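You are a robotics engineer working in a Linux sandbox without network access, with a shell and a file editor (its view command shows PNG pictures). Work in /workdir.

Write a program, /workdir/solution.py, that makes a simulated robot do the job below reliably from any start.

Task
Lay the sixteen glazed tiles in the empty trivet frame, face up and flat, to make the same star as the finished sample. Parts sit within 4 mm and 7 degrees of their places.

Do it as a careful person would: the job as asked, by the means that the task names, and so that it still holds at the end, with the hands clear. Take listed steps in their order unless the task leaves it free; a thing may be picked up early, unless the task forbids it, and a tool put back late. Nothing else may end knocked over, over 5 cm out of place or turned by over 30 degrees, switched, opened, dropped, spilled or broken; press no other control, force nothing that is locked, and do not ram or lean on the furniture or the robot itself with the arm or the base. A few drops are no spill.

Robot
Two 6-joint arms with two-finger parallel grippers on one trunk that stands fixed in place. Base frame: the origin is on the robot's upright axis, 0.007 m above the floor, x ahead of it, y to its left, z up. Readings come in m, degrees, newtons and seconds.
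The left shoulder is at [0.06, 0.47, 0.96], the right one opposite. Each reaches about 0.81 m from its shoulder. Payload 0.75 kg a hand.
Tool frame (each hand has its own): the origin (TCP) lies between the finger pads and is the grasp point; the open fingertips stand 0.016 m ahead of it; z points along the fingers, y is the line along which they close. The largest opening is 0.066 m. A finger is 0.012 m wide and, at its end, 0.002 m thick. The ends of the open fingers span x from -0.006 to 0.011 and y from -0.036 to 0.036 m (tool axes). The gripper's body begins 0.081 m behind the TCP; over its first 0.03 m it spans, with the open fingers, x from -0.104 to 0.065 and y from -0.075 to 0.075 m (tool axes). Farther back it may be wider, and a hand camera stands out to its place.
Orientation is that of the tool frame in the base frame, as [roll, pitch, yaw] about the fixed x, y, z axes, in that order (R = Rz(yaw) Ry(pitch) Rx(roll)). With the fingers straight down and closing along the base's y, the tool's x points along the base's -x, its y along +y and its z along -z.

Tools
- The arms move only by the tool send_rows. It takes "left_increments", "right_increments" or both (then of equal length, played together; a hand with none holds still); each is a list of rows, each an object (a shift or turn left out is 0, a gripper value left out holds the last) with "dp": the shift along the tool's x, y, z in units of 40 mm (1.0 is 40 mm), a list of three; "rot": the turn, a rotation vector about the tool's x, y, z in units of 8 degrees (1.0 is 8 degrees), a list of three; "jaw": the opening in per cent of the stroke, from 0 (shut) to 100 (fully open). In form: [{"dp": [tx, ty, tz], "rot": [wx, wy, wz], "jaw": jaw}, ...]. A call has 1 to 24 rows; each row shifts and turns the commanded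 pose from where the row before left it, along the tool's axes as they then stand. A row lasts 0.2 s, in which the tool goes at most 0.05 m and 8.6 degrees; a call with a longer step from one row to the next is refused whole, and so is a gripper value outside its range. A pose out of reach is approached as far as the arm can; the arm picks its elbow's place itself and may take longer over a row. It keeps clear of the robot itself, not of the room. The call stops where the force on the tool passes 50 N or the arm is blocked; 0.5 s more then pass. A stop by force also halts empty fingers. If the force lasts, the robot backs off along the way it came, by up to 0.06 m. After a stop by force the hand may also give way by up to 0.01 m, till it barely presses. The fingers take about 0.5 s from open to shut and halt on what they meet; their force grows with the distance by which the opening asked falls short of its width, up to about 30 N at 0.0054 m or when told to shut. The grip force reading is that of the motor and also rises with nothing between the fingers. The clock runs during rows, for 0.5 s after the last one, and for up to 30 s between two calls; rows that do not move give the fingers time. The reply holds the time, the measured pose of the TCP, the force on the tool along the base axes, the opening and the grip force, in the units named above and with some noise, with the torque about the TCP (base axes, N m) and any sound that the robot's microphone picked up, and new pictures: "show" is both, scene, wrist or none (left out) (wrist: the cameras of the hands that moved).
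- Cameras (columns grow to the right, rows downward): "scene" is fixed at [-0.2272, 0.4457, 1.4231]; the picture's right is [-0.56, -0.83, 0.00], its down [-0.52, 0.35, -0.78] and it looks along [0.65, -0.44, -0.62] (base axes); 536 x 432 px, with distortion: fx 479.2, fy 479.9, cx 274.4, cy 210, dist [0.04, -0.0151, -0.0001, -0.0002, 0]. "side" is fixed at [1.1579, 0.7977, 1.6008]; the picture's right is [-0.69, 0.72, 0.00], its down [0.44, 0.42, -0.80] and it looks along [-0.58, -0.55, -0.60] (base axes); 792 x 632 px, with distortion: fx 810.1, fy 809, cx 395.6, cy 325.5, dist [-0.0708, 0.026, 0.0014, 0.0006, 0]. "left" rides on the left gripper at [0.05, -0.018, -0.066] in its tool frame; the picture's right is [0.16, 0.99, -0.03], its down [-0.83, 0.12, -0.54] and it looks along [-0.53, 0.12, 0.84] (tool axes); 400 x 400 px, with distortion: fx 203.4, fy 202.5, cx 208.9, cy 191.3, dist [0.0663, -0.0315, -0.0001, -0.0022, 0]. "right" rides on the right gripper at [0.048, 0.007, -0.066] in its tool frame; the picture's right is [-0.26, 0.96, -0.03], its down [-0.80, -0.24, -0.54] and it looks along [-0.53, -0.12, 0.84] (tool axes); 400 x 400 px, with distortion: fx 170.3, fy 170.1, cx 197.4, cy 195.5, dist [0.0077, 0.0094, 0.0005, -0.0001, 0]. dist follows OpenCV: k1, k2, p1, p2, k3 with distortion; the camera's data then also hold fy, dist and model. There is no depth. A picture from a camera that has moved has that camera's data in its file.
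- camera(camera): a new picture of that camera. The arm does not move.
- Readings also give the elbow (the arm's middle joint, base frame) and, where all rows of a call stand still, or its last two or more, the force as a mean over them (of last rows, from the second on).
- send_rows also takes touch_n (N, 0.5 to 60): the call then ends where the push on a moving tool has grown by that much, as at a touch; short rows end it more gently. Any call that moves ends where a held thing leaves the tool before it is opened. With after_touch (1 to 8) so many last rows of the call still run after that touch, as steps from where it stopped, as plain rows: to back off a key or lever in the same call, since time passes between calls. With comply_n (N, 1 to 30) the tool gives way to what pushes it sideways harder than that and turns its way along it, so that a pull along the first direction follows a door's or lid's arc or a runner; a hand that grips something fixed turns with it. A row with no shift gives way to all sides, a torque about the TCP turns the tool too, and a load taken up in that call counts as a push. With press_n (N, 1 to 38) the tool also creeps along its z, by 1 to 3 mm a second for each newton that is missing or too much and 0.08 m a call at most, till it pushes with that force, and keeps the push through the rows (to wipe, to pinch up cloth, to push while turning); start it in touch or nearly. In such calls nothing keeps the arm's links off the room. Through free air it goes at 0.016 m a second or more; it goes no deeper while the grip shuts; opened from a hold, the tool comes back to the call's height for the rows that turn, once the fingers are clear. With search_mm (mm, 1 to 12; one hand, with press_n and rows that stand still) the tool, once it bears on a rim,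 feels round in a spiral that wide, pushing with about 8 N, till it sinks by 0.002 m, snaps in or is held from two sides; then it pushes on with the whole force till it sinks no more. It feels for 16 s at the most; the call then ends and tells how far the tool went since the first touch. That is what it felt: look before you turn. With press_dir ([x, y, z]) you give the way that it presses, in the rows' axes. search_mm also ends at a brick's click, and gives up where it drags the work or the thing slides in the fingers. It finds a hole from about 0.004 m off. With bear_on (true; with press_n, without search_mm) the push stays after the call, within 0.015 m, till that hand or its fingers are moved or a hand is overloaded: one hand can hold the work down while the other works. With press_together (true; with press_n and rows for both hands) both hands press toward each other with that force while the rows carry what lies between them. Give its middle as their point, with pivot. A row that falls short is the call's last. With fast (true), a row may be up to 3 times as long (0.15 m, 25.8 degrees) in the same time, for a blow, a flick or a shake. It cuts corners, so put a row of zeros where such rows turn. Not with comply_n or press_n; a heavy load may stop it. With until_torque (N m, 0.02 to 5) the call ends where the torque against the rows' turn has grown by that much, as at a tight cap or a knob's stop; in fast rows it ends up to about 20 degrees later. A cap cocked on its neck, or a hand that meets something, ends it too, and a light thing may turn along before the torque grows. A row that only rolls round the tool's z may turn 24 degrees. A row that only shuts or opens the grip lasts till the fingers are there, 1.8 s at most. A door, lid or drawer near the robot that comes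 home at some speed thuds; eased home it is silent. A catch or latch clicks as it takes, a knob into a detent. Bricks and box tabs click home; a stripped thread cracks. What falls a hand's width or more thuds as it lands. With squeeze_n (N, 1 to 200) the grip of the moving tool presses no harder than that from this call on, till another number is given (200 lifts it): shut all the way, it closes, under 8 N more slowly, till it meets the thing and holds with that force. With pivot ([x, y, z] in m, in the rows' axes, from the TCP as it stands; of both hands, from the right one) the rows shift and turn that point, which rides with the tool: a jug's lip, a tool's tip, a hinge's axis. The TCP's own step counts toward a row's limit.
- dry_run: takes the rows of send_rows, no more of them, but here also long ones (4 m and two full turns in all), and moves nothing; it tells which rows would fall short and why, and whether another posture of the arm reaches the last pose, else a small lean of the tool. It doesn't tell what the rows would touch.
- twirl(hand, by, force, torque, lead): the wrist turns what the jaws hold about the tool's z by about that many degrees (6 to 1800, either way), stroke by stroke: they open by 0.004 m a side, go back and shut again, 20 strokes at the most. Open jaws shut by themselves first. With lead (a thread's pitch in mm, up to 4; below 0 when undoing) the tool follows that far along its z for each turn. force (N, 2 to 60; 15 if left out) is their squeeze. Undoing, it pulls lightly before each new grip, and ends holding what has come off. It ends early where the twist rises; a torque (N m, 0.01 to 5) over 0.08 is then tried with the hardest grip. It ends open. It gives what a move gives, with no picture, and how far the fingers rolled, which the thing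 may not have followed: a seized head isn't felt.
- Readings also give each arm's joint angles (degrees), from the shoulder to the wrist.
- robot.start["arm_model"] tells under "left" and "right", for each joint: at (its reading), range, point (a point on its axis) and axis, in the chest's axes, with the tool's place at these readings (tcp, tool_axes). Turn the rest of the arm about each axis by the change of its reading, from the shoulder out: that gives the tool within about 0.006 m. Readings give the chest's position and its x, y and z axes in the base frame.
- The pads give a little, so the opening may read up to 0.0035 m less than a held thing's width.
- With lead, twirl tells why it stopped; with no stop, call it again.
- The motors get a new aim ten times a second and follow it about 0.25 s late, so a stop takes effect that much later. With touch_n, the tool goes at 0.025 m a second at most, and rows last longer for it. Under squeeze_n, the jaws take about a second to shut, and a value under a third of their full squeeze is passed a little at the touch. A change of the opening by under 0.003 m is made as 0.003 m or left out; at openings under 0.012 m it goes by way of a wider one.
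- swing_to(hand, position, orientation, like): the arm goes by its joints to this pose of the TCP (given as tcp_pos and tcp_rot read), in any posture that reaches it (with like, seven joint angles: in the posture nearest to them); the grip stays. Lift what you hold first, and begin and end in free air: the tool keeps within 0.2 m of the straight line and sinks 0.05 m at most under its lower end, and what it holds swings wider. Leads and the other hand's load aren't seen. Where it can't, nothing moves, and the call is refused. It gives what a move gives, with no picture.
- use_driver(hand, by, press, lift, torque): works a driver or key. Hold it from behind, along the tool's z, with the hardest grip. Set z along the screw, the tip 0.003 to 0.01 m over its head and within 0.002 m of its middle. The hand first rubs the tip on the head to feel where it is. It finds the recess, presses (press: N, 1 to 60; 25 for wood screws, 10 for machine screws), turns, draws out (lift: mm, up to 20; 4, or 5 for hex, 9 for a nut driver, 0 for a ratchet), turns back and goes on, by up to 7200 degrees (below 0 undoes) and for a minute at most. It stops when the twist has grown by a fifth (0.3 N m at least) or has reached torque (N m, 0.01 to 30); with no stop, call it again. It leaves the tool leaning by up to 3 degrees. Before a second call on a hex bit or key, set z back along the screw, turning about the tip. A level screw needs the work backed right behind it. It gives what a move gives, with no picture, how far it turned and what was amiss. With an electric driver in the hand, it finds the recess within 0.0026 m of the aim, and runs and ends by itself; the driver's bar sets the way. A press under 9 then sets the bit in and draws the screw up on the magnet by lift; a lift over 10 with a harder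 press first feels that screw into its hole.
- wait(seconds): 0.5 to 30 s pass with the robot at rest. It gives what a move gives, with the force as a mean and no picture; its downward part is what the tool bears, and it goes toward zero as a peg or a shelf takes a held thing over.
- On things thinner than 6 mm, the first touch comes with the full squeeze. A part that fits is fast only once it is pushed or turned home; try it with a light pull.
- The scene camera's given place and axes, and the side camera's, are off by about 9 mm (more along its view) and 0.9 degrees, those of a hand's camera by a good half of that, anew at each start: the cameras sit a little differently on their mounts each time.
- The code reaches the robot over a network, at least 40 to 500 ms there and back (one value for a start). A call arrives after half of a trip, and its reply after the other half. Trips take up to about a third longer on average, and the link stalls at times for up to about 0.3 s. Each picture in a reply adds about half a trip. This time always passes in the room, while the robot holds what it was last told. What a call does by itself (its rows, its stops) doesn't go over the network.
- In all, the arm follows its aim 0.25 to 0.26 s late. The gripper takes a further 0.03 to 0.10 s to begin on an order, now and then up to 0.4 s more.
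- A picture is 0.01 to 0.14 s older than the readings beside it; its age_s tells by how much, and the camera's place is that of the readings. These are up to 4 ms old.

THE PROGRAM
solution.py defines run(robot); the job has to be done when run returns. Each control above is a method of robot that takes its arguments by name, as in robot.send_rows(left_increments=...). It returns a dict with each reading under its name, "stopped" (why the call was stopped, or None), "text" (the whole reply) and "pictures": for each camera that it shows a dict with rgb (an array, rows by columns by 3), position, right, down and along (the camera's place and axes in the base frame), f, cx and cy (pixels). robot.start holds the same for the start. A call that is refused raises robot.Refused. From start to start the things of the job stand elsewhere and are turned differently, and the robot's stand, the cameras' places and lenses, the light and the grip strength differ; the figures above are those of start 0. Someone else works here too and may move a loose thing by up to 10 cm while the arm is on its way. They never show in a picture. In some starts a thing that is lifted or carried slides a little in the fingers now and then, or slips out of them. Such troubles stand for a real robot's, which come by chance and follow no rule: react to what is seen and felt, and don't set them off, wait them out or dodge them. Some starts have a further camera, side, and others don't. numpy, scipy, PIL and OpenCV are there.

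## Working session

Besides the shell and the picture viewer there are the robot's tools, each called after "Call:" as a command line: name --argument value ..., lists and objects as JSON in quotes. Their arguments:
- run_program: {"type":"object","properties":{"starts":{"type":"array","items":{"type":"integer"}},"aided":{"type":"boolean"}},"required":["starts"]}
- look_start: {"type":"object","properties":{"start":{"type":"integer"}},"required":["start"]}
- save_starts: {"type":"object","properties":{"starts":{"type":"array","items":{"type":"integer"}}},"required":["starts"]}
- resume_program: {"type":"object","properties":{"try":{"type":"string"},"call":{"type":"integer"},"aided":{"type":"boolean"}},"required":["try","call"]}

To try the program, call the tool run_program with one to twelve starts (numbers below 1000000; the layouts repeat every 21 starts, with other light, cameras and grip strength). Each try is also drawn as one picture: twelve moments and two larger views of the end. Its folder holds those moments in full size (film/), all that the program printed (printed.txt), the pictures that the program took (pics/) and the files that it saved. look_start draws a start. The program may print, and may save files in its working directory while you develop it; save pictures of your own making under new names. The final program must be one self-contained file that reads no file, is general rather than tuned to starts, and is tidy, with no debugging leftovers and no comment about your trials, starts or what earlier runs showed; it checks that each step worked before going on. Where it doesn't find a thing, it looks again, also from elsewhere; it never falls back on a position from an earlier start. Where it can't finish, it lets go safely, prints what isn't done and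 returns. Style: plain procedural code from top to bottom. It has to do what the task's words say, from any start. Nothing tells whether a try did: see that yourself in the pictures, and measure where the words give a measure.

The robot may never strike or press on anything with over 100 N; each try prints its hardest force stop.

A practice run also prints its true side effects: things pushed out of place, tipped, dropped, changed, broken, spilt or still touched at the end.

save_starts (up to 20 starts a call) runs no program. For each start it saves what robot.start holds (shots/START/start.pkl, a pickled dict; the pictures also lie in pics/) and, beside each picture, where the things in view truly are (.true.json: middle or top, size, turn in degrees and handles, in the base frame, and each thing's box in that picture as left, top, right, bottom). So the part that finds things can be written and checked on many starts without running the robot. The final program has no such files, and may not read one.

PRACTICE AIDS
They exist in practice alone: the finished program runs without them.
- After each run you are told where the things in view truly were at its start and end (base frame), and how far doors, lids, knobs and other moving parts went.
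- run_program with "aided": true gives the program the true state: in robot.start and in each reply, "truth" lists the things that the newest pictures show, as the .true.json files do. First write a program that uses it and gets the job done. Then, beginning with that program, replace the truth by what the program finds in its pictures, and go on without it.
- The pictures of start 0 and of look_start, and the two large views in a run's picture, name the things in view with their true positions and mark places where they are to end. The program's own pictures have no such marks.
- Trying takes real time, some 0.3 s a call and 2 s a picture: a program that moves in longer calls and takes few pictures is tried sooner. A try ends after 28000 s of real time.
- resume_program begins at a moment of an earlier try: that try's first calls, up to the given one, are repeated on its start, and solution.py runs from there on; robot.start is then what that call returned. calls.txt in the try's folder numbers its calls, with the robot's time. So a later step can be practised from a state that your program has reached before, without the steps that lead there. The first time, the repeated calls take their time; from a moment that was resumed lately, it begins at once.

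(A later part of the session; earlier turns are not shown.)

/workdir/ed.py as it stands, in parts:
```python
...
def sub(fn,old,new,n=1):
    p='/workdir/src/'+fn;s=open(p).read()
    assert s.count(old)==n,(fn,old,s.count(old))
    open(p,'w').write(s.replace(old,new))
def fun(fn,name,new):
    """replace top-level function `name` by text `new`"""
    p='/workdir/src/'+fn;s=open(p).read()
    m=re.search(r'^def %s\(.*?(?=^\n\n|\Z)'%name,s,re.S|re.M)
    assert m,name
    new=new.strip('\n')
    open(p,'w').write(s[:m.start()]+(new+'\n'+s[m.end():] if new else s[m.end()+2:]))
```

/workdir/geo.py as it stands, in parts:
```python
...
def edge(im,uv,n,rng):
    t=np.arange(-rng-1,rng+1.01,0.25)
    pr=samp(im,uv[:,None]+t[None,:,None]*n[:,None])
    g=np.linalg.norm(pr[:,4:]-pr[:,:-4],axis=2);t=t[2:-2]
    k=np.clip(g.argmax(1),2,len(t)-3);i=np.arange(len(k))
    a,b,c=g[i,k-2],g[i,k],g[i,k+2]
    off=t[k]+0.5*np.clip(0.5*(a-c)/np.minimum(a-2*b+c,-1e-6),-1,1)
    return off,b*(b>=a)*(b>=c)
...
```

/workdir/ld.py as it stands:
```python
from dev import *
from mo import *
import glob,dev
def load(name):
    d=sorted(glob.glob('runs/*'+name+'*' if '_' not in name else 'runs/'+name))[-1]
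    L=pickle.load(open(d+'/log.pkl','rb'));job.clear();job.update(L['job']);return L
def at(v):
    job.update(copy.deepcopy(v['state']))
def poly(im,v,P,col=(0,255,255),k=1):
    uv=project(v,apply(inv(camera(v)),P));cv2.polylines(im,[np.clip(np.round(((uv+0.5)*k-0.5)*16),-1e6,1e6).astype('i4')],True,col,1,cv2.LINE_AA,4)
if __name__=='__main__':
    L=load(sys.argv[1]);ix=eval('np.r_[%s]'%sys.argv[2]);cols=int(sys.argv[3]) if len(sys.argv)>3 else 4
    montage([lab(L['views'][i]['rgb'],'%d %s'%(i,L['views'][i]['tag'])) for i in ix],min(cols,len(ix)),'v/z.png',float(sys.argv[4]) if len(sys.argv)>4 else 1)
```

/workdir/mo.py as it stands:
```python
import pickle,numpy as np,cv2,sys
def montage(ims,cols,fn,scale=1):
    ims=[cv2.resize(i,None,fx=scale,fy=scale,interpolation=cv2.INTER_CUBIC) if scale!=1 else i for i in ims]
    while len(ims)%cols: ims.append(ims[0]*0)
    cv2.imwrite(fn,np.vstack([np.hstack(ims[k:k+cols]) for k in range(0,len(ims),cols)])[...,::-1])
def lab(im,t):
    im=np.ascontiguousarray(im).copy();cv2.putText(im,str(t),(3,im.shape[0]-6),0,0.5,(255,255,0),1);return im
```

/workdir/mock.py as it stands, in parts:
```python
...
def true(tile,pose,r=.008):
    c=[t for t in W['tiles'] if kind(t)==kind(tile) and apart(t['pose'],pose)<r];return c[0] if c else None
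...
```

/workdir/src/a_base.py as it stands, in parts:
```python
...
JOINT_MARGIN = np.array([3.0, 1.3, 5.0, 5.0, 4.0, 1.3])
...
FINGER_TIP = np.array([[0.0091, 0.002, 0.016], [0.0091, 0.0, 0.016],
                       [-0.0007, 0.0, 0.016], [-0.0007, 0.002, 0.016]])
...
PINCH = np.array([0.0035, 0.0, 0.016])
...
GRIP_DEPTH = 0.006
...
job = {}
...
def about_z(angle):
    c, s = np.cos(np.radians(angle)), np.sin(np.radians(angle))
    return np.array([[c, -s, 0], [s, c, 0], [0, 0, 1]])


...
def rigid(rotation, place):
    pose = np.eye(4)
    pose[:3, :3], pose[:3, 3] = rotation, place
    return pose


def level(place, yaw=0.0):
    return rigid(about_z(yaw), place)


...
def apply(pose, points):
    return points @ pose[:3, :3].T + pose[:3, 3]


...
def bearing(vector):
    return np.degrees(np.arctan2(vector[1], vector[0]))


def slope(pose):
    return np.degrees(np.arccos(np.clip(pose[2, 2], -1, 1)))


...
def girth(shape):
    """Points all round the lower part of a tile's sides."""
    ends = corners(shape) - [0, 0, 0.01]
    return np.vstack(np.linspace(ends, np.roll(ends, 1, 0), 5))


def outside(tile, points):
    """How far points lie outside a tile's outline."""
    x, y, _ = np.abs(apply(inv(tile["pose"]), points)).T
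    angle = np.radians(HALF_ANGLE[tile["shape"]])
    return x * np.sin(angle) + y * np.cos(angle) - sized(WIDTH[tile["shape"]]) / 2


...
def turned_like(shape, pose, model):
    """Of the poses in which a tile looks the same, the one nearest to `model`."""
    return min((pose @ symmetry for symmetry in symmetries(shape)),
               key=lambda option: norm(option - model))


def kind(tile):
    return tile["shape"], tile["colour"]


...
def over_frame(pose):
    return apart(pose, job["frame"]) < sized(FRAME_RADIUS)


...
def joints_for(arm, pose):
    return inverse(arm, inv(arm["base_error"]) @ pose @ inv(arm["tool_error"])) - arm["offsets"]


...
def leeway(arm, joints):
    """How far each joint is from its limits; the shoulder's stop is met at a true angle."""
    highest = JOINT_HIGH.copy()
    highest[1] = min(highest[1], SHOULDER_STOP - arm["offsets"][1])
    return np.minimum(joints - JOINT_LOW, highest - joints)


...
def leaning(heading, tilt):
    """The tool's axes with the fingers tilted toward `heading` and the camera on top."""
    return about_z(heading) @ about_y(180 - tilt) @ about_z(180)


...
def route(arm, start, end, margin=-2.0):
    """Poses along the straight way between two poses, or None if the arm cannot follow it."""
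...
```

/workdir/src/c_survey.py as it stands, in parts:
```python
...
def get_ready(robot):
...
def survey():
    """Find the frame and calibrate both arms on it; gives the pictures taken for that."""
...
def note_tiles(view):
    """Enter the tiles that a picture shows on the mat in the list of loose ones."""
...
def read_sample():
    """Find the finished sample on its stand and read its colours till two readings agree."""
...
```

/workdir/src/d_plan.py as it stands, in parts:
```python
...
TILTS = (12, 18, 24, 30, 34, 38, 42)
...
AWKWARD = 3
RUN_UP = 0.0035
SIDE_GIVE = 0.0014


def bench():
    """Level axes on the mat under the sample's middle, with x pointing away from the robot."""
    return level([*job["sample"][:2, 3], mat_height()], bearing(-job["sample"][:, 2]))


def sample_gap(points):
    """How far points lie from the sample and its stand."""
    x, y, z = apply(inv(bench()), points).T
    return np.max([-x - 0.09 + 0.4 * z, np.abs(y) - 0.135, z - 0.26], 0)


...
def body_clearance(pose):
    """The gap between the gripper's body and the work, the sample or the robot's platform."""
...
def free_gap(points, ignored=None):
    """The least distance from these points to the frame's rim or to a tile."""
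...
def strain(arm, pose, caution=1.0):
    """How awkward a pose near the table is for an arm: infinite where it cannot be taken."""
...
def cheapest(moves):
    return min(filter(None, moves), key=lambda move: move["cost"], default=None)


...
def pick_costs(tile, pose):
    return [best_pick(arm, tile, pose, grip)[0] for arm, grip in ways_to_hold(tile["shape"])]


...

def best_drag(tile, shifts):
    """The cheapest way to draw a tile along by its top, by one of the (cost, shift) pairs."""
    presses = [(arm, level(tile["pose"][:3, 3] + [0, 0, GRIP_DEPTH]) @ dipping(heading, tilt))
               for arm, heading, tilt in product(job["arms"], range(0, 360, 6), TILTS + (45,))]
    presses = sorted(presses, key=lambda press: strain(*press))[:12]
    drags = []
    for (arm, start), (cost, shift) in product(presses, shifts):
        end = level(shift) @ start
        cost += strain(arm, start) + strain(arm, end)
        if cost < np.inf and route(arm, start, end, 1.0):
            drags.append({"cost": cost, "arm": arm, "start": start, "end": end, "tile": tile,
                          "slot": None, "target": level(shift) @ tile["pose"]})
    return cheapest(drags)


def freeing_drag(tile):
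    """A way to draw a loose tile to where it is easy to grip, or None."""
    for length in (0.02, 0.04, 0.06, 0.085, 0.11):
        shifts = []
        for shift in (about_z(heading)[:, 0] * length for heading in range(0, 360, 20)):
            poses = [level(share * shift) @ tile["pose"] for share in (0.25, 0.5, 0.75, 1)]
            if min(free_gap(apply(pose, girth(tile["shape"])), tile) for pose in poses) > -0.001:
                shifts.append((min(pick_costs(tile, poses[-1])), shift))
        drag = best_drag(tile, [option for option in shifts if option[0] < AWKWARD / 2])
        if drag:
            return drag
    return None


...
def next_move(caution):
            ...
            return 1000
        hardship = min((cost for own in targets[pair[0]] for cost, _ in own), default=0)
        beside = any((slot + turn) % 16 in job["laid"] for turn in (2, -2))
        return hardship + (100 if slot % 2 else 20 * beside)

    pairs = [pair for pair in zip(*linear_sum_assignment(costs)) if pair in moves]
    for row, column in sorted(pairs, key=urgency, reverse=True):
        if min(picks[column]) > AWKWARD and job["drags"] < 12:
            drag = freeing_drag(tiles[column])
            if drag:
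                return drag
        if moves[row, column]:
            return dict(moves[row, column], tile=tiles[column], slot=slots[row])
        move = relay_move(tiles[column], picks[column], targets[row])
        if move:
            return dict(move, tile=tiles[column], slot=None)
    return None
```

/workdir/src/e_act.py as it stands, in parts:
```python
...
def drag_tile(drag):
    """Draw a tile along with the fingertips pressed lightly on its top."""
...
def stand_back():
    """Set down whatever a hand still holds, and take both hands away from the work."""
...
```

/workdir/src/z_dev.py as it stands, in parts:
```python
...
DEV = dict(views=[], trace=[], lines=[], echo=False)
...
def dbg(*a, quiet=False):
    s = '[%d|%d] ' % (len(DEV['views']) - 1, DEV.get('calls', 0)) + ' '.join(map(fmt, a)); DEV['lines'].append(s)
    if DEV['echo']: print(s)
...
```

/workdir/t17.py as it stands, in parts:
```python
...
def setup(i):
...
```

```bash
cd /workdir && cat > t57.py <<'E'
from t17 import *
rng=np.random.default_rng(1);res=Counter();bad=[]
for i in range(21,21+int(sys.argv[1])):
    setup(i)
    for k in range(int(sys.argv[2])):
        t=job['loose'][rng.integers(len(job['loose']))];P0=t['pose']
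        for _ in range(50):
            P=level(about_z(rng.random()*360)[:,0]*rng.uniform(.04,.1))@P0@level((0,0,0),rng.uniform(-40,40))
            x,y,_=apply(inv(bench()),P[:3,3])
            if free_gap(apply(P,girth(t['shape'])),t)>.003 and not over_frame(P) and (x<-.13 or abs(y)>.17): break
        else: continue
        t['pose']=P;c=min(pick_costs(t,P));d=min(norm((P[:3,3]-a['shoulder'])[:2]) for a in job['arms'])
        if c<=AWKWARD: r='pick'
        elif freeing_drag(t): r='drag'
        elif c<np.inf: r='awk'
        else: r='fail'
        if r in('fail','awk'): print(i,r,t['shape'],P[:2,3],'d %.3f'%d,'c %.1f'%c,'sg %.3f'%sample_gap(P[:3,3]),flush=True)
        res[r]+=1;t['pose']=P0
print(res)
E
OMP_NUM_THREADS=1 timeout 550 python3 t57.py 21 25
```

```text
24 fail square [ 0.24 -0.25] d 0.282 c inf sg 0.387
26 fail square [0.75 0.2 ] d 0.745 c inf sg 0.175
26 fail diamond [0.72 0.08] d 0.767 c inf sg 0.050
26 fail square [0.75 0.15] d 0.761 c inf sg 0.126
26 fail diamond [0.65 0.03] d 0.738 c inf sg 0.050
28 fail square [ 0.22 -0.25] d 0.278 c inf sg 0.337
28 fail square [ 0.23 -0.17] d 0.345 c inf sg 0.351
29 fail square [ 0.71 -0.1 ] d 0.750 c inf sg 0.057
31 fail square [0.74 0.15] d 0.752 c inf sg 0.050
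32 fail square [ 0.74 -0.13] d 0.764 c inf sg 0.038
33 fail square [0.74 0.14] d 0.760 c inf sg 0.076
33 fail diamond [0.76 0.15] d 0.772 c inf sg 0.096
33 fail square [0.76 0.2 ] d 0.752 c inf sg 0.138
34 fail diamond [0.77 0.17] d 0.776 c inf sg 0.105
34 fail diamond [0.63 0.11] d 0.676 c inf sg 0.040
36 fail square [ 0.76 -0.07] d 0.802 c inf sg 0.035
37 fail square [ 0.74 -0.19] d 0.733 c inf sg 0.094
37 fail diamond [ 0.77 -0.27] d 0.735 c inf sg 0.184
39 fail square [0.77 0.16] d 0.774 c inf sg 0.131
Counter({'pick': 471, 'drag': 33, 'fail': 19})
```

```bash
cd /workdir && cat ed.py xp.sh mk.sh; ls exp; cat exp/d1.py; grep -n "dipping" src/*.py
```

```text
import re
def sub(fn,old,new,n=1):
    p='/workdir/src/'+fn;s=open(p).read()
    assert s.count(old)==n,(fn,old,s.count(old))
    open(p,'w').write(s.replace(old,new))
def fun(fn,name,new):
    """replace top-level function `name` by text `new`"""
    p='/workdir/src/'+fn;s=open(p).read()
    m=re.search(r'^def %s\(.*?(?=^\n\n|\Z)'%name,s,re.S|re.M)
    assert m,name
    new=new.strip('\n')
    open(p,'w').write(s[:m.start()]+(new+'\n'+s[m.end():] if new else s[m.end()+2:]))
#!/bin/bash
cd /workdir; cat src/[a-e]_*.py exp/$1.py src/z_dev.py > solution.py
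#!/bin/bash
cd /workdir
if [ "$1" = final ]; then cat src/[a-y]_*.py | grep -v '#DBG' > solution.py; else cat src/[a-z]_*.py > solution.py; fi
cat src/[a-z]_*.py > dev.py
python3 -m py_compile solution.py && wc -l solution.py
base.py
d1.py
e1.py
e2.py
e3.py
e4.py
e5.py
e6.py
e7.py
e8.py
e9.py
p9.py
s1.py
_carry=carry
_rng=None
def carry(arm,tile,pose):
    global _rng
    if _rng is None: _rng=np.random.default_rng(int(job['frame'][0,3]*1e6))
    if sys._getframe(1).f_code.co_name=='insert' and len(job['laid'])>=3 and apart(tool_now(arm),pose)>0.08 and DEV.get('drops',0)<6 and _rng.random()<0.45:
        way=(tool_now(arm)-pose)[:3,3]*[1,1,0];way*=_rng.uniform(0.004,0.06)/norm(way)
        if _carry(arm,tile,level(way)@pose):
            DEV['drops']=DEV.get('drops',0)+1
            dbg('TESTDROP',way*1000)
            set_opening(arm,read_opening(arm)+0.006);set_opening(arm,0)
            return False
    return _carry(arm,tile,pose)
src/d_plan.py:74:def dipping(heading, tilt):
src/d_plan.py:83:    return [dipping(heading, tilt)
src/d_plan.py:205:        tool = dipping(bearing(way) + turn, tilt)
src/d_plan.py:223:    presses = [(arm, level(tile["pose"][:3, 3] + [0, 0, GRIP_DEPTH]) @ dipping(heading, tilt))
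```

```bash
cd /workdir && python3 - <<'E'
from ed import *
fun('d_plan.py','dipping','''
def dipping(heading, tilt, roll=0):
    """The tool's pose with the fingertips at the depth of a grip under the origin."""
    axes = leaning(heading, tilt) @ about_z(roll)
    lowest = min((FINGER_TIP * [1, side, 1] @ axes[2]).min() for side in (1, -1))
    return rigid(axes, [*-(axes @ PINCH)[:2], -GRIP_DEPTH - lowest])
''')
fun('d_plan.py','best_drag','''
def presses(arm, tile):
    """Ways to set the shut fingertips on a tile's top, as (cost, arm, tool pose).

    To reach farther, the hand may lie on its side and press near the tile's edge.
    """
    middle = tile["pose"][:3, 3] + [0, 0, GRIP_DEPTH]
    inward = about_z(bearing(arm["shoulder"] - middle))[:, 0]
    stances = [*product(TILTS + (45,), [0]), *product((49, 53), (90, -90))]
    for offset in (0, 0.005, 0.011, 0.018):
        if offset == 0 or outside(tile, middle + (offset + TIPPING_MARGIN) * inward) < 0:
            for heading, (tilt, roll) in product(range(0, 360, 6), stances):
                tool = level(middle + offset * inward) @ dipping(heading, tilt, roll)
                yield strain(arm, tool) + 400 * offset + abs(roll) / 60, arm, tool


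def best_drag(tile, shifts):
    """The cheapest way to draw a tile along by its top, by one of the (cost, shift) pairs."""
    options = [press for arm in job["arms"] for press in presses(arm, tile)] if shifts else []
    options = sorted(options, key=lambda press: press[0])[:12]
    drags = []
    for (effort, arm, start), (cost, shift) in product(options, shifts):
        end = level(shift) @ start
        cost += effort + strain(arm, end)
        if cost < np.inf and route(arm, start, end, 1.0):
            drags.append({"cost": cost, "arm": arm, "start": start, "end": end, "tile": tile,
                          "slot": None, "target": level(shift) @ tile["pose"]})
    return cheapest(drags)
''')
sub('d_plan.py','SIDE_GIVE = 0.0014\n','SIDE_GIVE = 0.0014\nTIPPING_MARGIN = 0.008\n')
E
./mk.sh; OMP_NUM_THREADS=1 timeout 570 python3 t57.py 21 25
```

```text
1766 solution.py
24 fail square [ 0.24 -0.25] d 0.282 c inf sg 0.387
26 fail square [0.75 0.2 ] d 0.745 c inf sg 0.175
26 fail diamond [0.72 0.08] d 0.767 c inf sg 0.050
26 fail square [0.75 0.15] d 0.761 c inf sg 0.126
28 fail square [ 0.22 -0.25] d 0.278 c inf sg 0.337
28 fail square [ 0.23 -0.17] d 0.345 c inf sg 0.351
31 fail square [0.74 0.15] d 0.752 c inf sg 0.050
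32 fail square [ 0.74 -0.13] d 0.764 c inf sg 0.038
33 fail square [0.74 0.14] d 0.760 c inf sg 0.076
33 fail diamond [0.76 0.15] d 0.772 c inf sg 0.096
34 fail diamond [0.77 0.17] d 0.776 c inf sg 0.105
34 fail diamond [0.63 0.11] d 0.676 c inf sg 0.040
36 fail square [ 0.76 -0.07] d 0.802 c inf sg 0.035
39 fail square [0.77 0.16] d 0.774 c inf sg 0.131
Counter({'pick': 471, 'drag': 38, 'fail': 14})
```

```bash
cd /workdir && cat > t58.py <<'E'
from t17 import *
for i,sh,xy in [(26,'square',(.75,.2)),(31,'square',(.74,.15)),(34,'diamond',(.63,.11)),(24,'square',(.24,-.25)),(28,'square',(.225,-.25))]:
    setup(i);t=[t for t in job['loose'] if t['shape']==sh][0];t['pose']=level([*xy,t['pose'][2,3]],20)
    print(i,t['pose'][:3,3],[ (a['offsets'][1],a['base_error'][:3,3]) for a in job['arms']],min(pick_costs(t,t['pose'])))
    o=sorted([p for a in job['arms'] for p in presses(a,t)],key=lambda p:(p[0],-min((leeway(p[1],joints_for(p[1],p[2]))/JOINT_MARGIN).min(),body_clearance(p[2])/.005)))[:3]
    for c,a,T in o: print('  ',c,a['name'],joints_for(a,T),leeway(a,joints_for(a,T))[1],body_clearance(T))
    print('  drag',freeing_drag(t) is not None)
import json
for i in range(21):
    th=json.load(open(glob.glob(f'shots/{i}/pics/*side.true.json')[0]))['things']
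    P=np.array([t['centre'] for t in th[1:]]);print(i,'minx %.3f'%P[:,0].min(),'maxd %.3f'%np.hypot(P[:,0]-.06,abs(P[:,1])-.47).max(),'z %.3f'%P[0,2])
E
OMP_NUM_THREADS=1 python3 t58.py
```

```text
26 [0.75 0.2  0.76] [(np.float64(-0.9056385691836009), array([-0.  , -0.  ,  0.01])), (np.float64(0.01751331594211222), array([-0.  , -0.  , -0.01]))] inf
   7.271637848794153 left [ 25.91  67.59  48.6  -33.92  15.27 126.95] 2.2129415030263715 0.01641023480370292
   7.281558164545819 left [ 26.6   67.99  47.76 -34.58  15.97 -52.04] 1.8112620270914022 0.01641023480370292
   7.294455354830783 left [20.79 67.88 47.99 24.52 15.52 55.65] 1.9198087965639274 0.01641023480370292
  drag True
31 [0.74 0.15 0.75] [(np.float64(0.07917446550471886), array([0.  , 0.  , 0.01])), (np.float64(0.5328299201453229), array([-0.01,  0.  , -0.  ]))] inf
   inf left [ 27.68  68.09  48.63 -33.16  11.06 130.24] 1.0296887881714554 0.007119445290120898
   inf left [ 28.38  68.41  47.95 -34.1   11.71 -48.48] 0.7099155173314387 0.007119445290120898
   inf left [24.04 68.05 48.71 30.    9.72 58.73] 1.0681774212185076 0.007119445290120898
  drag False
34 [0.63 0.11 0.76] [(np.float64(-0.3773210162765746), array([0., 0., 0.])), (np.float64(0.18440411664449796), array([-0.,  0., -0.]))] 0.49819067228783964
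   0.40298686834580383 left [  34.04   59.87   52.12   -9.49   36.47 -164.41] 9.702607900522466 0.043471681134243545
   0.4039817808062994 left [ 30.52  59.99  51.87   7.97  36.81 163.08] 9.582665724815357 0.043471681134243545
   0.4107327064815737 left [  35.18   60.59   50.66  -14.67   38.43 -154.27] 8.990938487573274 0.043471681134243545
  drag True
24 [ 0.24 -0.25  0.76] [(np.float64(0.1029271754103025), array([ 0., -0.,  0.])), (np.float64(-0.05653755806346636), array([ 0., -0.,  0.]))] inf
   inf right [ 35.07  38.16 107.04  22.06  76.85  15.02] 31.098146403902952 0.0037885822331376606
   inf right [ 33.17  37.16 109.41  25.06  74.63  16.54] 32.093505159234546 0.0037130469369413555
   inf right [ 37.02  39.08 104.87  19.15  78.89  13.3 ] 30.17706716077374 0.0037130469369413555
  drag False
28 [ 0.23 -0.25  0.77] [(np.float64(0.039407375376075575), array([-0., -0.,  0.])), (np.float64(0.2988233773894398), array([-0., -0.,  0.]))] inf
   inf right [ 35.06  34.93 110.49  22.49  77.64  15.58] 33.96823143743607 -0.011211417766862325
   inf right [ 33.13  33.91 112.86  25.46  75.44  17.08] 34.99129360387153 -0.011286953063058602
   inf right [ 37.05  35.88 108.31  19.6   79.67  13.89] 33.02028653447759 -0.011286953063058602
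  drag False
0 minx 0.340 maxd 0.686 z 0.750
1 minx 0.374 maxd 0.663 z 0.753
2 minx 0.400 maxd 0.690 z 0.754
3 minx 0.311 maxd 0.643 z 0.752
4 minx 0.365 maxd 0.691 z 0.756
5 minx 0.341 maxd 0.720 z 0.750
6 minx 0.376 maxd 0.723 z 0.765
7 minx 0.321 maxd 0.688 z 0.764
8 minx 0.364 maxd 0.704 z 0.752
9 minx 0.330 maxd 0.703 z 0.759
10 minx 0.369 maxd 0.690 z 0.747
11 minx 0.413 maxd 0.703 z 0.761
12 minx 0.368 maxd 0.721 z 0.764
13 minx 0.328 maxd 0.714 z 0.751
14 minx 0.335 maxd 0.685 z 0.759
15 minx 0.389 maxd 0.721 z 0.755
16 minx 0.411 maxd 0.664 z 0.750
17 minx 0.384 maxd 0.653 z 0.754
18 minx 0.341 maxd 0.711 z 0.748
19 minx 0.384 maxd 0.664 z 0.748
20 minx 0.350 maxd 0.636 z 0.763
```

```bash
cd /workdir && python3 - <<'E'
from ed import *
sub('d_plan.py','def presses(arm, tile):','def presses(arm, tile, caution):')
sub('d_plan.py','yield strain(arm, tool) + 400','yield strain(arm, tool, caution) + 400')
sub('d_plan.py','def best_drag(tile, shifts):','def best_drag(tile, shifts, caution=1.0):')
sub('d_plan.py','''    options = [press for arm in job["arms"] for press in presses(arm, tile)] if shifts else []
    options = sorted(options, key=lambda press: press[0])[:12]
''','''    options = sorted((press for arm in job["arms"] for press in presses(arm, tile, caution)),
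                     key=lambda press: press[0])[:12]
''')
sub('d_plan.py','cost += effort + strain(arm, end)','cost += effort + strain(arm, end, caution)')
sub('d_plan.py','def freeing_drag(tile):','def freeing_drag(tile, caution):')
sub('d_plan.py','''        drag = best_drag(tile, [option for option in shifts if option[0] < AWKWARD / 2])
''','''        shifts = [option for option in shifts if option[0] < AWKWARD / 2]
        drag = best_drag(tile, shifts, caution) if shifts else None
''')
sub('d_plan.py','freeing_drag(tiles[column])','freeing_drag(tiles[column], caution)')
E
./mk.sh
cat > exp/f1.py <<'E'
def run(robot):
    global presses
    get_ready(robot);views=survey();read_sample()
    for v in views: note_tiles(v)
    dist=lambda t:min(norm((t['pose'][:3,3]-a['shoulder'])[:2]) for a in job['arms'])
    far=max(job['loose'],key=dist);print('far',kind(far),far['pose'][:3,3],dist(far),len(job['loose']))
    def go(t,d):
        P=t['pose'].copy();n=len(DEV['lines']);drag_tile(d);Q=job['loose'][-1]['pose']
        print(kind(t),'tilt %.0f'%(180-slope(d['start'])),'q',joints_for(d['arm'],d['start']),'off %.0f'%(1000*norm((apply(d['start'],PINCH)-P[:3,3])[:2])),'want',(d['target']-P)[:2,3]*1000,'got',(Q-P)[:2,3]*1000,'slope %.0f'%slope(Q),'turn %.0f'%bearing((inv(P)@turned_like(t['shape'],Q,P))[:,0]),'TRACK' in ''.join(DEV['lines'][n:]))
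    d=freeing_drag(far,1.0) or freeing_drag(far,.6)
    if d: go(far,d)
    old=presses
    def forced(arm,tile,c):
        o=[p for p in old(arm,tile,c) if p[0]<np.inf]
        off=lambda p:norm((apply(p[2],PINCH)-tile['pose'][:3,3])[:2])
        return [(p[0]-2000*off(p)-(20 if 180-slope(p[2])>52 else 0),p[1],p[2]) for p in o]
    presses=forced
    for t in sorted(job['loose'],key=dist)[::-1][:6]:
        a=min(job['arms'],key=lambda a:norm(t['pose'][:3,3]-a['shoulder']));b=bearing(a['shoulder']-t['pose'][:3,3])
        S=[(abs(k)/20,about_z(b+k)[:,0]*.03) for k in (0,20,-20,40,-40)]
        S=[s for s in S if free_gap(apply(level(s[1])@t['pose'],girth(t['shape'])),t)>.002]
        d=best_drag(t,S)
        if d: go(t,d)
    stand_back()
E
./xp.sh f1; sed -n '392,398p' runs/024_start53/calls.txt | cut -c1-150
```

```text
1767 solution.py
392 586.7 s swing_to
393 588.4 s swing_to
394 589.9 s wait
395 590.4 s camera
396 599.5 s swing_to
397 601.9 s swing_to
398 603.3 s swing_to
```

Call:
resume_program --try "024_start53" --call 395 --aided true

```text
start 53: the program ran to its end; ended at 591 s after 0 calls; force stops 0; side effects: none; picture: runs/025_start53/film.png
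truly, at the start (base frame, m): empty trivet frame middle [0.545, 0.024, 0.763], turned -51.0 degrees; green square tile middle [0.669, 0.303, 0.761], turned -20.0 degrees; red square tile middle [0.508, 0.287, 0.761], turned 124.0 degrees; green square tile middle [0.413, 0.218, 0.761], turned -38.0 degrees; yellow square tile middle [0.613, 0.285, 0.761], turned -31.0 degrees; green square tile middle [0.674, -0.128, 0.761], turned -88.0 degrees; red square tile middle [0.503, -0.216, 0.761], turned 126.0 degrees; green square tile middle [0.435, -0.21, 0.761], turned 106.0 degrees; yellow square tile middle [0.602, -0.123, 0.761], turned 167.0 degrees; blue diamond tile middle [0.523, 0.217, 0.761], turned -39.0 degrees; white diamond tile middle [0.58, -0.253, 0.761], turned -82.0 degrees; blue diamond tile middle [0.668, 0.204, 0.761], turned -97.0 degrees; white diamond tile middle [0.529, -0.124, 0.761], turned 178.0 degrees; blue diamond tile middle [0.432, 0.314, 0.761], turned 74.0 degrees; white diamond tile middle [0.598, 0.218, 0.761], turned -145.0 degrees; blue diamond tile middle [0.661, -0.217, 0.761], turned 0.0 degrees
truly, at the end (base frame, m): empty trivet frame middle [0.545, 0.024, 0.763], turned -51.0 degrees; green square tile middle [0.578, 0.085, 0.768], turned -29.0 degrees; red square tile middle [0.611, 0.043, 0.768], turned 16.0 degrees; green square tile middle [0.413, 0.218, 0.761], turned -38.0 degrees; yellow square tile middle [0.613, 0.285, 0.761], turned -31.0 degrees; green square tile middle [0.752, -0.191, 0.761], turned -92.0 degrees; red square tile middle [0.503, -0.216, 0.761], turned 126.0 degrees; green square tile middle [0.605, -0.008, 0.768], turned 152.0 degrees; yellow square tile middle [0.564, -0.042, 0.768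], turned -163.0 degrees; blue diamond tile middle [0.523, 0.217, 0.761], turned -39.0 degrees; white diamond tile middle [0.58, -0.253, 0.761], turned -82.0 degrees; blue diamond tile middle [0.668, 0.204, 0.761], turned -97.0 degrees; white diamond tile middle [0.529, -0.124, 0.761], turned 178.0 degrees; blue diamond tile middle [0.432, 0.314, 0.761], turned 74.0 degrees; white diamond tile middle [0.598, 0.218, 0.761], turned -145.0 degrees; blue diamond tile middle [0.661, -0.217, 0.761], turned 0.0 degrees
Traceback (most recent call last):
  File "solution.py", line 1786, in run
    try: real_run(Spy(robot))
         ~~~~~~~~^^^^^^^^^^^^
  File "solution.py", line 1732, in run
    get_ready(robot);views=survey();read_sample()
    ~~~~~~~~~^^^^^^^
  File "solution.py", line 864, in get_ready
    arm["mount"] = inv(read_pose(arm)) @ given_camera(robot.start["pictures"][name])
                                                      ~~~~~~~~~~~~~~~~~~~~~~~^^^^^^
KeyError: 'left'

real 0 s, cpu 1 s, 0 views
```

```bash
cd /workdir && sed -i 's/^    get_ready(robot);views/    robot.start["pictures"].update(robot.camera(camera="left")["pictures"])\n    get_ready(robot);views/' exp/f1.py && ./xp.sh f1 && head -5 exp/f1.py
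```

```text
def run(robot):
    global presses
    robot.start["pictures"].update(robot.camera(camera="left")["pictures"])
    get_ready(robot);views=survey();read_sample()
    for v in views: note_tiles(v)
```

Call:
resume_program --try "024_start53" --call 395 --aided true

```text
start 53: the program ran to its end; ended at 1259 s after 427 calls; force stops 0; side effects: none; picture: runs/026_start53/film.png
truly, at the start (base frame, m): empty trivet frame middle [0.545, 0.024, 0.763], turned -51.0 degrees; green square tile middle [0.669, 0.303, 0.761], turned -20.0 degrees; red square tile middle [0.508, 0.287, 0.761], turned 124.0 degrees; green square tile middle [0.413, 0.218, 0.761], turned -38.0 degrees; yellow square tile middle [0.613, 0.285, 0.761], turned -31.0 degrees; green square tile middle [0.674, -0.128, 0.761], turned -88.0 degrees; red square tile middle [0.503, -0.216, 0.761], turned 126.0 degrees; green square tile middle [0.435, -0.21, 0.761], turned 106.0 degrees; yellow square tile middle [0.602, -0.123, 0.761], turned 167.0 degrees; blue diamond tile middle [0.523, 0.217, 0.761], turned -39.0 degrees; white diamond tile middle [0.58, -0.253, 0.761], turned -82.0 degrees; blue diamond tile middle [0.668, 0.204, 0.761], turned -97.0 degrees; white diamond tile middle [0.529, -0.124, 0.761], turned 178.0 degrees; blue diamond tile middle [0.432, 0.314, 0.761], turned 74.0 degrees; white diamond tile middle [0.598, 0.218, 0.761], turned -145.0 degrees; blue diamond tile middle [0.661, -0.217, 0.761], turned 0.0 degrees
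truly, at the end (base frame, m): empty trivet frame middle [0.545, 0.024, 0.763], turned -51.0 degrees; green square tile middle [0.578, 0.085, 0.768], turned -29.0 degrees; red square tile middle [0.611, 0.043, 0.768], turned 16.0 degrees; green square tile middle [0.413, 0.218, 0.761], turned -38.0 degrees; yellow square tile middle [0.61, 0.284, 0.761], turned -29.0 degrees; green square tile middle [0.749, -0.192, 0.761], turned -92.0 degrees; red square tile middle [0.503, -0.216, 0.761], turned 126.0 degrees; yellow square tile middle [0.564, -0.042, 0.768], turned -163.0 degrees; blue diamond tile middle [0.523, 0.217, 0.761], turned -39.0 degrees; white diamond tile middle [0.58, -0.253, 0.761], turned -82.0 degrees; blue diamond tile middle [0.668, 0.204, 0.761], turned -97.0 degrees; white diamond tile middle [0.528, -0.125, 0.761], turned 178.0 degrees; blue diamond tile middle [0.432, 0.314, 0.761], turned 74.0 degrees; white diamond tile middle [0.598, 0.218, 0.761], turned -144.0 degrees; blue diamond tile middle [0.663, -0.218, 0.761], turned -3.0 degrees; white diamond tile middle [0.419, -0.135, 0.761], turned -66.0 degrees
far ('square', 'green') [ 0.75 -0.19  0.77] 0.7476561939417488 12
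('square', 'green') tilt 49 q [  20.22   68.03   42.81   19.96   22.31 -116.5 ] off 5 want [-30.64 -25.71] got [-1.15 -1.12] slope 0 turn 0 True
('square', 'green') tilt 53 q [ 27.17  67.01  47.55 -51.82  22.65 -28.62] off 11 want [-27.84 -11.18] got [-0.89 -0.31] slope 0 turn 0 True
('diamond', 'blue') tilt 53 q [11.11 58.68 65.05 74.48 40.64 -7.58] off 5 want [-27.51  11.96] got [-0.46 -0.39] slope 0 turn 0 True
('diamond', 'blue') tilt 53 q [ 10.21  57.01  68.57  70.87  45.13 162.96] off 11 want [-27.67 -11.58] got [ 2.26 -0.62] slope 2 turn -3 True
('diamond', 'white') tilt 53 q [  8.26  53.21  76.9   72.92  54.21 156.54] off 5 want [-21.23  21.19] got [0.55 0.23] slope 1 turn -0 True
('square', 'yellow') tilt 53 q [  1.15  51.06  81.73  74.28  54.1  153.04] off 11 want [-28.46   9.48] got [-1.66 -0.15] slope 1 turn 1 True
('diamond', 'white') tilt 53 q [ 20.33  51.54  80.63  70.68  53.27 150.09] off 5 want [-24.18 -17.75] got [-0.68 -0.39] slope 0 turn 0 True
real 646 s, cpu 41 s, 60 views
```

```bash
cd /workdir && ./mk.sh && cat > t59.py <<'E'
from ld import *
for r in sys.argv[1:]:
    L=load(r);print('==',r)
    ns=[int(l[1:l.index('|')]) for l in L['lines'] if 'DRAG' in l]
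    for n,l in zip(ns,[l for l in L['lines'] if 'DRAG' in l]):
        print(l)
        for t in L['trace']:
            if t['n']==n+2: print('   ',t['tag'],t['err']*1000)
E
python3 t59.py 026_start53 024_start53; grep -c DRAG runs/02[024]_*/dbg.txt
```

```text
1767 solution.py
== 026_start53
[24|124] DRAG right ('square', 'green') 7.06 tilt 49.00 [-30.64 -25.71   0.  ]
    step [-0.14  0.49 -0.17]
    creep [-0.2   0.32 -0.54]
    creep [ 0.    0.12 -0.14]
    creep [1.38 0.5  3.95]
    step [-1.4  -0.53 -2.2 ]
[29|169] DRAG right ('square', 'green') -30.21 tilt 53.00 [-27.84 -11.18   0.  ]
    step [0.65 1.83 1.68]
    creep [-0.47 -2.53 -1.81]
    creep [-1.   -1.76 -1.57]
    creep [1.11 1.91 5.07]
    step [-0.56  0.91 -0.4 ]
[34|210] DRAG left ('diamond', 'blue') -22.34 tilt 53.00 [-27.51  11.96   0.  ]
    step [ 0.17 -0.4   0.12]
    creep [0.38 0.39 0.37]
    creep [2.02 1.16 2.52]
    creep [1.48 2.66 0.81]
    creep [ 0.77  3.23 -0.61]
    creep [3.27 3.06 4.46]
    step [-0.    0.69 -0.28]
[39|256] DRAG right ('diamond', 'blue') -32.00 tilt 53.00 [-27.67 -11.58   0.  ]
    step [ 1.16 -1.44 -0.91]
    creep [-1.9   1.42 -1.33]
    creep [-0.8   1.02  1.07]
    creep [-0.41  0.42  0.97]
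    creep [1.3  1.04 3.58]
    step [ 0.3  -0.25 -0.12]
[44|298] DRAG left ('diamond', 'white') -21.50 tilt 53.00 [-21.23  21.19   0.  ]
    step [-0.17  0.28 -0.16]
    creep [ 0.85 -0.6   0.74]
    creep [0.15 0.04 0.18]
    creep [ 1.62 -0.83  3.7 ]
    step [ 0.47  0.51 -0.37]
[49|337] DRAG left ('square', 'yellow') -32.12 tilt 53.00 [-28.46   9.48   0.  ]
    step [ 1.24 -0.21  0.56]
    creep [-0.27  0.6  -0.15]
    creep [-0.75  0.06 -0.99]
    creep [ 1.17 -0.44  3.95]
    step [1.04 0.04 0.36]
[54|380] DRAG right ('diamond', 'white') -22.52 tilt 53.00 [-24.18 -17.75   0.  ]
    step [-0.19  0.2   0.22]
    creep [ 0.02 -0.34 -0.54]
    creep [ 0.7 -0.4  0. ]
    creep [1.3  0.41 3.71]
    step [0.39 0.17 0.26]
== 024_start53
[34|217] DRAG right ('square', 'yellow') 0.90 tilt 24.00 [  6.95 -39.39   0.  ]
    step [-0.74  0.34 -0.58]
    creep [ 0.1  -0.04  0.18]
    creep [ 0.67 -0.25  0.54]
    creep [2.99 0.6  4.55]
    step [ 1.28 -1.8   1.26]
[69|520] DRAG left ('diamond', 'blue') 1.16 tilt 30.00 [-18.79   6.84   0.  ]
    step [-0.96  0.75 -1.55]
    creep [ 0.28 -0.29  0.32]
    creep [-0.26 -0.16  0.56]
    creep [ 2.39 -1.02  5.54]
    step [ 0.23 -0.12  1.53]
runs/020_start11/dbg.txt:2
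runs/020_start12/dbg.txt:2
runs/020_start13/dbg.txt:1
runs/020_start5/dbg.txt:2
runs/022_start0/dbg.txt:0
runs/022_start1/dbg.txt:0
runs/022_start10/dbg.txt:1
runs/022_start2/dbg.txt:1
runs/022_start3/dbg.txt:1
runs/022_start6/dbg.txt:1
runs/022_start8/dbg.txt:2
runs/022_start9/dbg.txt:1
runs/024_start19/dbg.txt:1
runs/024_start20/dbg.txt:0
runs/024_start35/dbg.txt:2
runs/024_start37/dbg.txt:0
runs/024_start38/dbg.txt:1
runs/024_start39/dbg.txt:2
runs/024_start53/dbg.txt:2
runs/024_start54/dbg.txt:1
```

View /workdir/runs/026_start53/film.png

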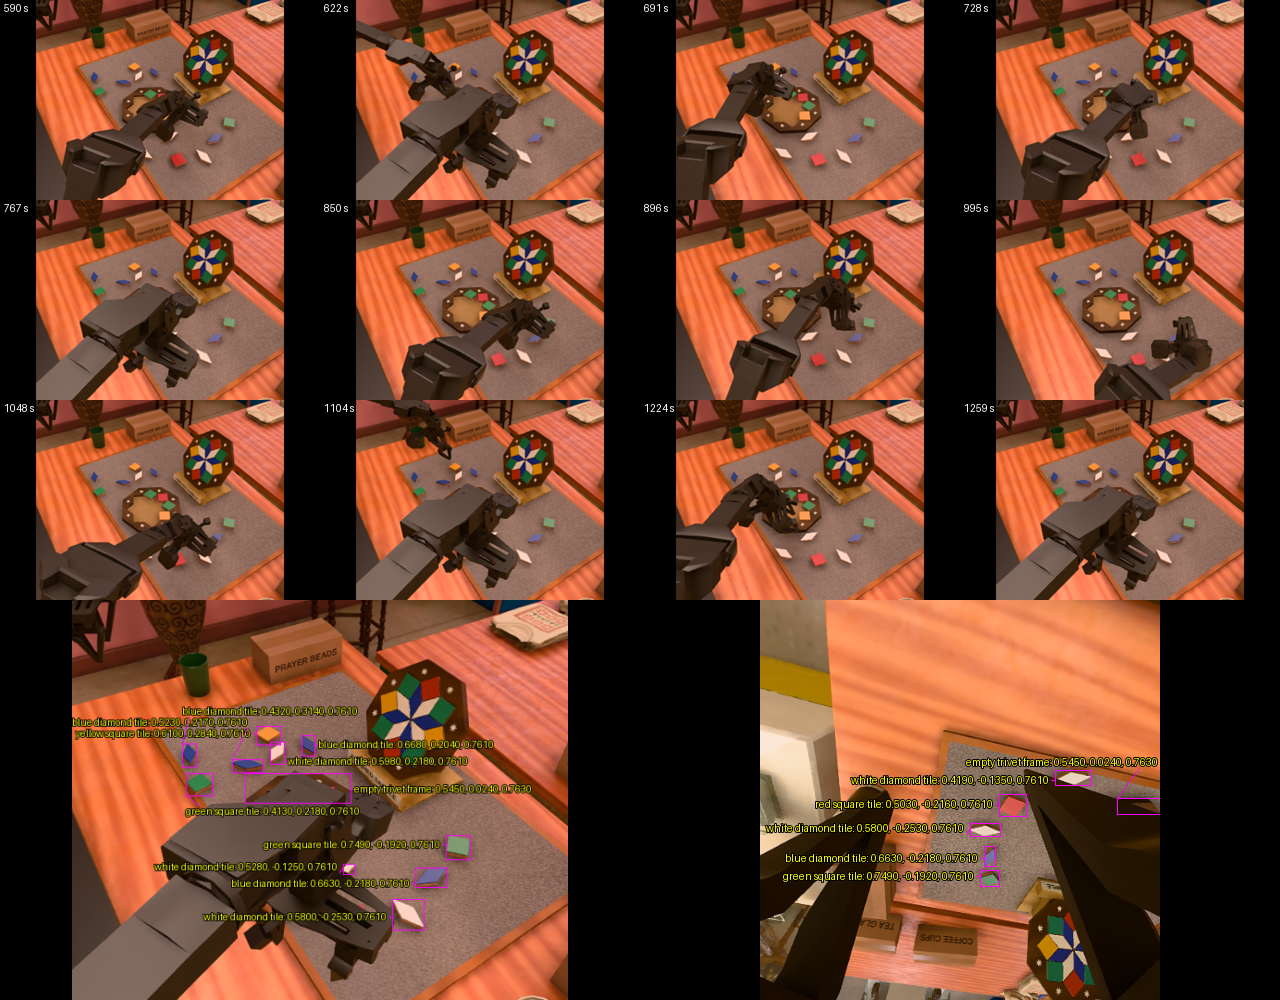

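```bash
cd /workdir && cat > t60.py <<'E'
from ld import *
import os,re
for r in sorted(glob.glob(sys.argv[1])):
    r=os.path.basename(r)
    if 'DRAG' not in open('runs/'+r+'/dbg.txt').read(): continue
    L=load(r);V=L['views']
    for k,l in enumerate(L['lines']):
        if 'DRAG' not in l: continue
        n=int(l[1:l.index('|')]);m=next((int(x[1:x.index('|')]) for x in L['lines'][k+1:] if 'MOVE' in x or 'DRAG' in x),None)
        if m is None: continue
        A,B=V[n+1]['state']['loose'],V[m+1]['state']['loose']
        a=[t for t in A if not any(np.array_equal(t['pose'],u['pose']) for u in B)];b=[t for t in B if not any(np.array_equal(t['pose'],u['pose']) for u in A)]
        e=[t['err'][2]*1000 for t in L['trace'] if t['n']==n+2 and t['tag']=='creep']
        print(r,l[l.index('DRAG')+5:],'got',[(u['pose']-a[0]['pose'])[:2,3]*1000 for u in b],'turn',['%.0f'%bearing((inv(a[0]['pose'])@turned_like(u['shape'],u['pose'],a[0]['pose']))[:,0]) for u in b],'press %.1f'%e[-1] if e else '')
E
python3 t60.py 'runs/02[024]_*'
```

```text
020_start11 right ('square', 'yellow') 0.90 tilt 24.00 [  6.95 -39.39   0.  ] got [array([  5.38, -27.52])] turn ['1'] press 5.3
020_start11 left ('diamond', 'blue') 1.15 tilt 30.00 [-18.79   6.84   0.  ] got [array([-16.4,   5.6])] turn ['0'] press 5.1
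020_start12 left ('square', 'green') 2.66 tilt 42.00 [-37.59 -13.68   0.  ] got [array([-32.61, -14.43])] turn ['0'] press 5.5
020_start12 left ('diamond', 'blue') 2.64 tilt 42.00 [-15.32  12.86   0.  ] got [array([-14.58,  12.32])] turn ['1'] press 5.3
020_start13 left ('diamond', 'blue') 2.05 tilt 38.00 [-65.11  54.64   0.  ] got [array([-62.56,  53.2 ])] turn ['-0'] press 6.1
020_start5 left ('square', 'red') 1.54 tilt 30.00 [-10.    17.32   0.  ] got [array([-7.73, 18.22])] turn ['0'] press 5.5
020_start5 left ('diamond', 'blue') 1.30 tilt 24.00 [-15.32  12.86   0.  ] got [array([-13.89,  13.56])] turn ['-0'] press 5.4
022_start10 left ('diamond', 'white') 2.34 tilt 34.00 [-15.32  12.86   0.  ] got [array([-14.31,  11.16])] turn ['-0'] press 5.3
022_start2 left ('diamond', 'blue') 1.40 tilt 34.00 [-56.38  20.52   0.  ] got [array([-52.78,  20.47])] turn ['0'] press 5.4
022_start3 left ('diamond', 'white') 1.19 tilt 30.00 [-18.79   6.84   0.  ] got [array([-16.25,   6.55])] turn ['-0'] press 5.3
022_start6 left ('diamond', 'white') 2.76 tilt 42.00 [-18.79   6.84   0.  ] got [array([-16.82,   6.75])] turn ['-0'] press 5.7
022_start8 right ('square', 'red') 1.70 tilt 34.00 [-18.79  -6.84   0.  ] got [array([-16.09,  -6.15])] turn ['-0'] press 5.4
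022_start8 right ('diamond', 'blue') 0.94 tilt 24.00 [-15.32 -12.86   0.  ] got [array([-13.48, -10.35])] turn ['-1'] press 5.4
022_start9 left ('square', 'yellow') 1.79 tilt 24.00 [15.32 12.86  0.  ] got [array([14.75,  4.52])] turn ['-1'] press 5.2
024_start19 left ('square', 'green') 0.76 tilt 18.00 [-6.95 39.39  0.  ] got [array([-1.82, 34.17])] turn ['0'] press 5.3
024_start35 left ('square', 'red') 1.99 tilt 34.00 [-15.32 -12.86   0.  ] got [array([-8.57, -8.46])] turn ['1'] press 6.0
024_start35 left ('diamond', 'white') 2.26 tilt 38.00 [-37.59  13.68   0.  ] got [array([-30.25,  24.44])] turn ['-2'] press 5.9
024_start38 left ('diamond', 'white') 1.09 tilt 24.00 [-15.32  12.86   0.  ] got [array([-14.07,  10.91])] turn ['2'] press 4.6
024_start39 left ('square', 'green') 1.27 tilt 30.00 [-3.47 19.7   0.  ] got [array([-1.77, 17.82])] turn ['0'] press 5.8
024_start39 left ('square', 'green') 1.02 tilt 18.00 [-18.79  -6.84   0.  ] got [array([-15.34,  -6.33])] turn ['0'] press 5.3
024_start53 right ('square', 'yellow') 0.90 tilt 24.00 [  6.95 -39.39   0.  ] got [array([  5.49, -22.71])] turn ['1'] press 4.5
024_start53 left ('diamond', 'blue') 1.16 tilt 30.00 [-18.79   6.84   0.  ] got [array([-7.57,  3.28])] turn ['-1'] press 5.5
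024_start54 left ('square', 'green') 2.65 tilt 42.00 [-37.59 -13.68   0.  ] got [array([-30.53, -11.59])] turn ['0'] press 5.9
```

```bash
cd /workdir && python3 - <<'E'
from ed import *
fun('d_plan.py','dipping','''
def dipping(heading, tilt):
    """The tool's pose with the fingertips at the depth of a grip under the origin."""
    axes = leaning(heading, tilt)
    return rigid(axes, [*-(axes @ PINCH)[:2], -GRIP_DEPTH - (FINGER_TIP @ axes[2]).min()])
''')
fun('d_plan.py','presses','''
def presses(arm, tile, caution):
    """Ways to set the shut fingertips on a tile's middle or near side, as (cost, arm, pose)."""
    middle = tile["pose"][:3, 3] + [0, 0, GRIP_DEPTH]
    inward = about_z(bearing(arm["shoulder"] - middle))[:, 0]
    for offset in (0, 0.005, 0.009, 0.013, 0.018):
        if outside(tile, middle + (offset + TIPPING_MARGIN) * inward) < 0:
            for heading, tilt in product(range(0, 360, 6), TILTS + (45, 46.3)):
                tool = level(middle + offset * inward) @ dipping(heading, tilt)
                yield strain(arm, tool, caution) + 400 * offset, arm, tool
''')
sub('d_plan.py','TIPPING_MARGIN = 0.008','TIPPING_MARGIN = 0.007')
E
sed -i 's/-(20 if 180-slope(p\[2\])>52 else 0)/-(20 if 180-slope(p[2])>44 else 0)/' exp/f1.py; ./mk.sh; ./xp.sh f1
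```

```text
1762 solution.py
```

Call:
resume_program --try "024_start53" --call 395 --aided true

```text
start 53: the program ran to its end; ended at 1265 s after 433 calls; force stops 0; side effects: none; picture: runs/027_start53/film.png
truly, at the start (base frame, m): empty trivet frame middle [0.545, 0.024, 0.763], turned -51.0 degrees; green square tile middle [0.669, 0.303, 0.761], turned -20.0 degrees; red square tile middle [0.508, 0.287, 0.761], turned 124.0 degrees; green square tile middle [0.413, 0.218, 0.761], turned -38.0 degrees; yellow square tile middle [0.613, 0.285, 0.761], turned -31.0 degrees; green square tile middle [0.674, -0.128, 0.761], turned -88.0 degrees; red square tile middle [0.503, -0.216, 0.761], turned 126.0 degrees; green square tile middle [0.435, -0.21, 0.761], turned 106.0 degrees; yellow square tile middle [0.602, -0.123, 0.761], turned 167.0 degrees; blue diamond tile middle [0.523, 0.217, 0.761], turned -39.0 degrees; white diamond tile middle [0.58, -0.253, 0.761], turned -82.0 degrees; blue diamond tile middle [0.668, 0.204, 0.761], turned -97.0 degrees; white diamond tile middle [0.529, -0.124, 0.761], turned 178.0 degrees; blue diamond tile middle [0.432, 0.314, 0.761], turned 74.0 degrees; white diamond tile middle [0.598, 0.218, 0.761], turned -145.0 degrees; blue diamond tile middle [0.661, -0.217, 0.761], turned 0.0 degrees
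truly, at the end (base frame, m): empty trivet frame middle [0.545, 0.024, 0.763], turned -51.0 degrees; green square tile middle [0.578, 0.085, 0.768], turned -29.0 degrees; red square tile middle [0.611, 0.043, 0.768], turned 16.0 degrees; green square tile middle [0.413, 0.218, 0.761], turned -38.0 degrees; yellow square tile middle [0.603, 0.283, 0.761], turned -41.0 degrees; green square tile middle [0.753, -0.19, 0.761], turned -93.0 degrees; red square tile middle [0.503, -0.216, 0.761], turned 126.0 degrees; yellow square tile middle [0.564, -0.042, 0.768], turned -163.0 degrees; blue diamond tile middle [0.523, 0.217, 0.761], turned -39.0 degrees; white diamond tile middle [0.58, -0.253, 0.761], turned -82.0 degrees; blue diamond tile middle [0.669, 0.203, 0.761], turned -98.0 degrees; white diamond tile middle [0.53, -0.124, 0.761], turned 176.0 degrees; blue diamond tile middle [0.432, 0.314, 0.761], turned 74.0 degrees; white diamond tile middle [0.6, 0.218, 0.761], turned -144.0 degrees; blue diamond tile middle [0.66, -0.217, 0.761], turned -2.0 degrees; white diamond tile middle [0.419, -0.135, 0.761], turned -66.0 degrees
far ('square', 'green') [ 0.75 -0.19  0.77] 0.7472469312553468 12
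('square', 'green') tilt 45 q [ 21.48  67.86  40.94   4.46  26.88 172.81] off 9 want [-37.59 -13.68] got [0.73 0.03] slope 1 turn -0 True
('square', 'green') tilt 45 q [ 19.87  67.5   41.88  16.39  27.66 156.7 ] off 13 want [-27.84 -11.17] got [1.48 0.62] slope 0 turn -0 True
('diamond', 'blue') tilt 45 q [12.74 57.98 61.57 57.16 40.99 99.36] off 5 want [-27.5   11.99] got [ 0.64 -0.74] slope 0 turn -2 True
('diamond', 'blue') tilt 45 q [11.6  57.16 63.12 54.78 45.65 88.63] off 9 want [-27.68 -11.56] got [-0.44  0.57] slope 0 turn -2 True
('diamond', 'white') tilt 45 q [ 9.99 52.04 74.15 61.22 51.96 77.8 ] off 5 want [-21.21  21.22] got [2.64 0.2 ] slope 1 turn 1 True
('square', 'yellow') tilt 45 q [ 2.92 49.37 79.94 63.13 51.1  73.78] off 13 want [-28.45   9.53] got [-9.6  -0.98] slope 1 turn -10 True
('diamond', 'white') tilt 45 q [ 50.83  50.2   78.04 -59.72  50.79 -72.74] off 5 want [-24.19 -17.74] got [1.29 0.35] slope 0 turn -2 True
real 650 s, cpu 42 s, 60 views
```

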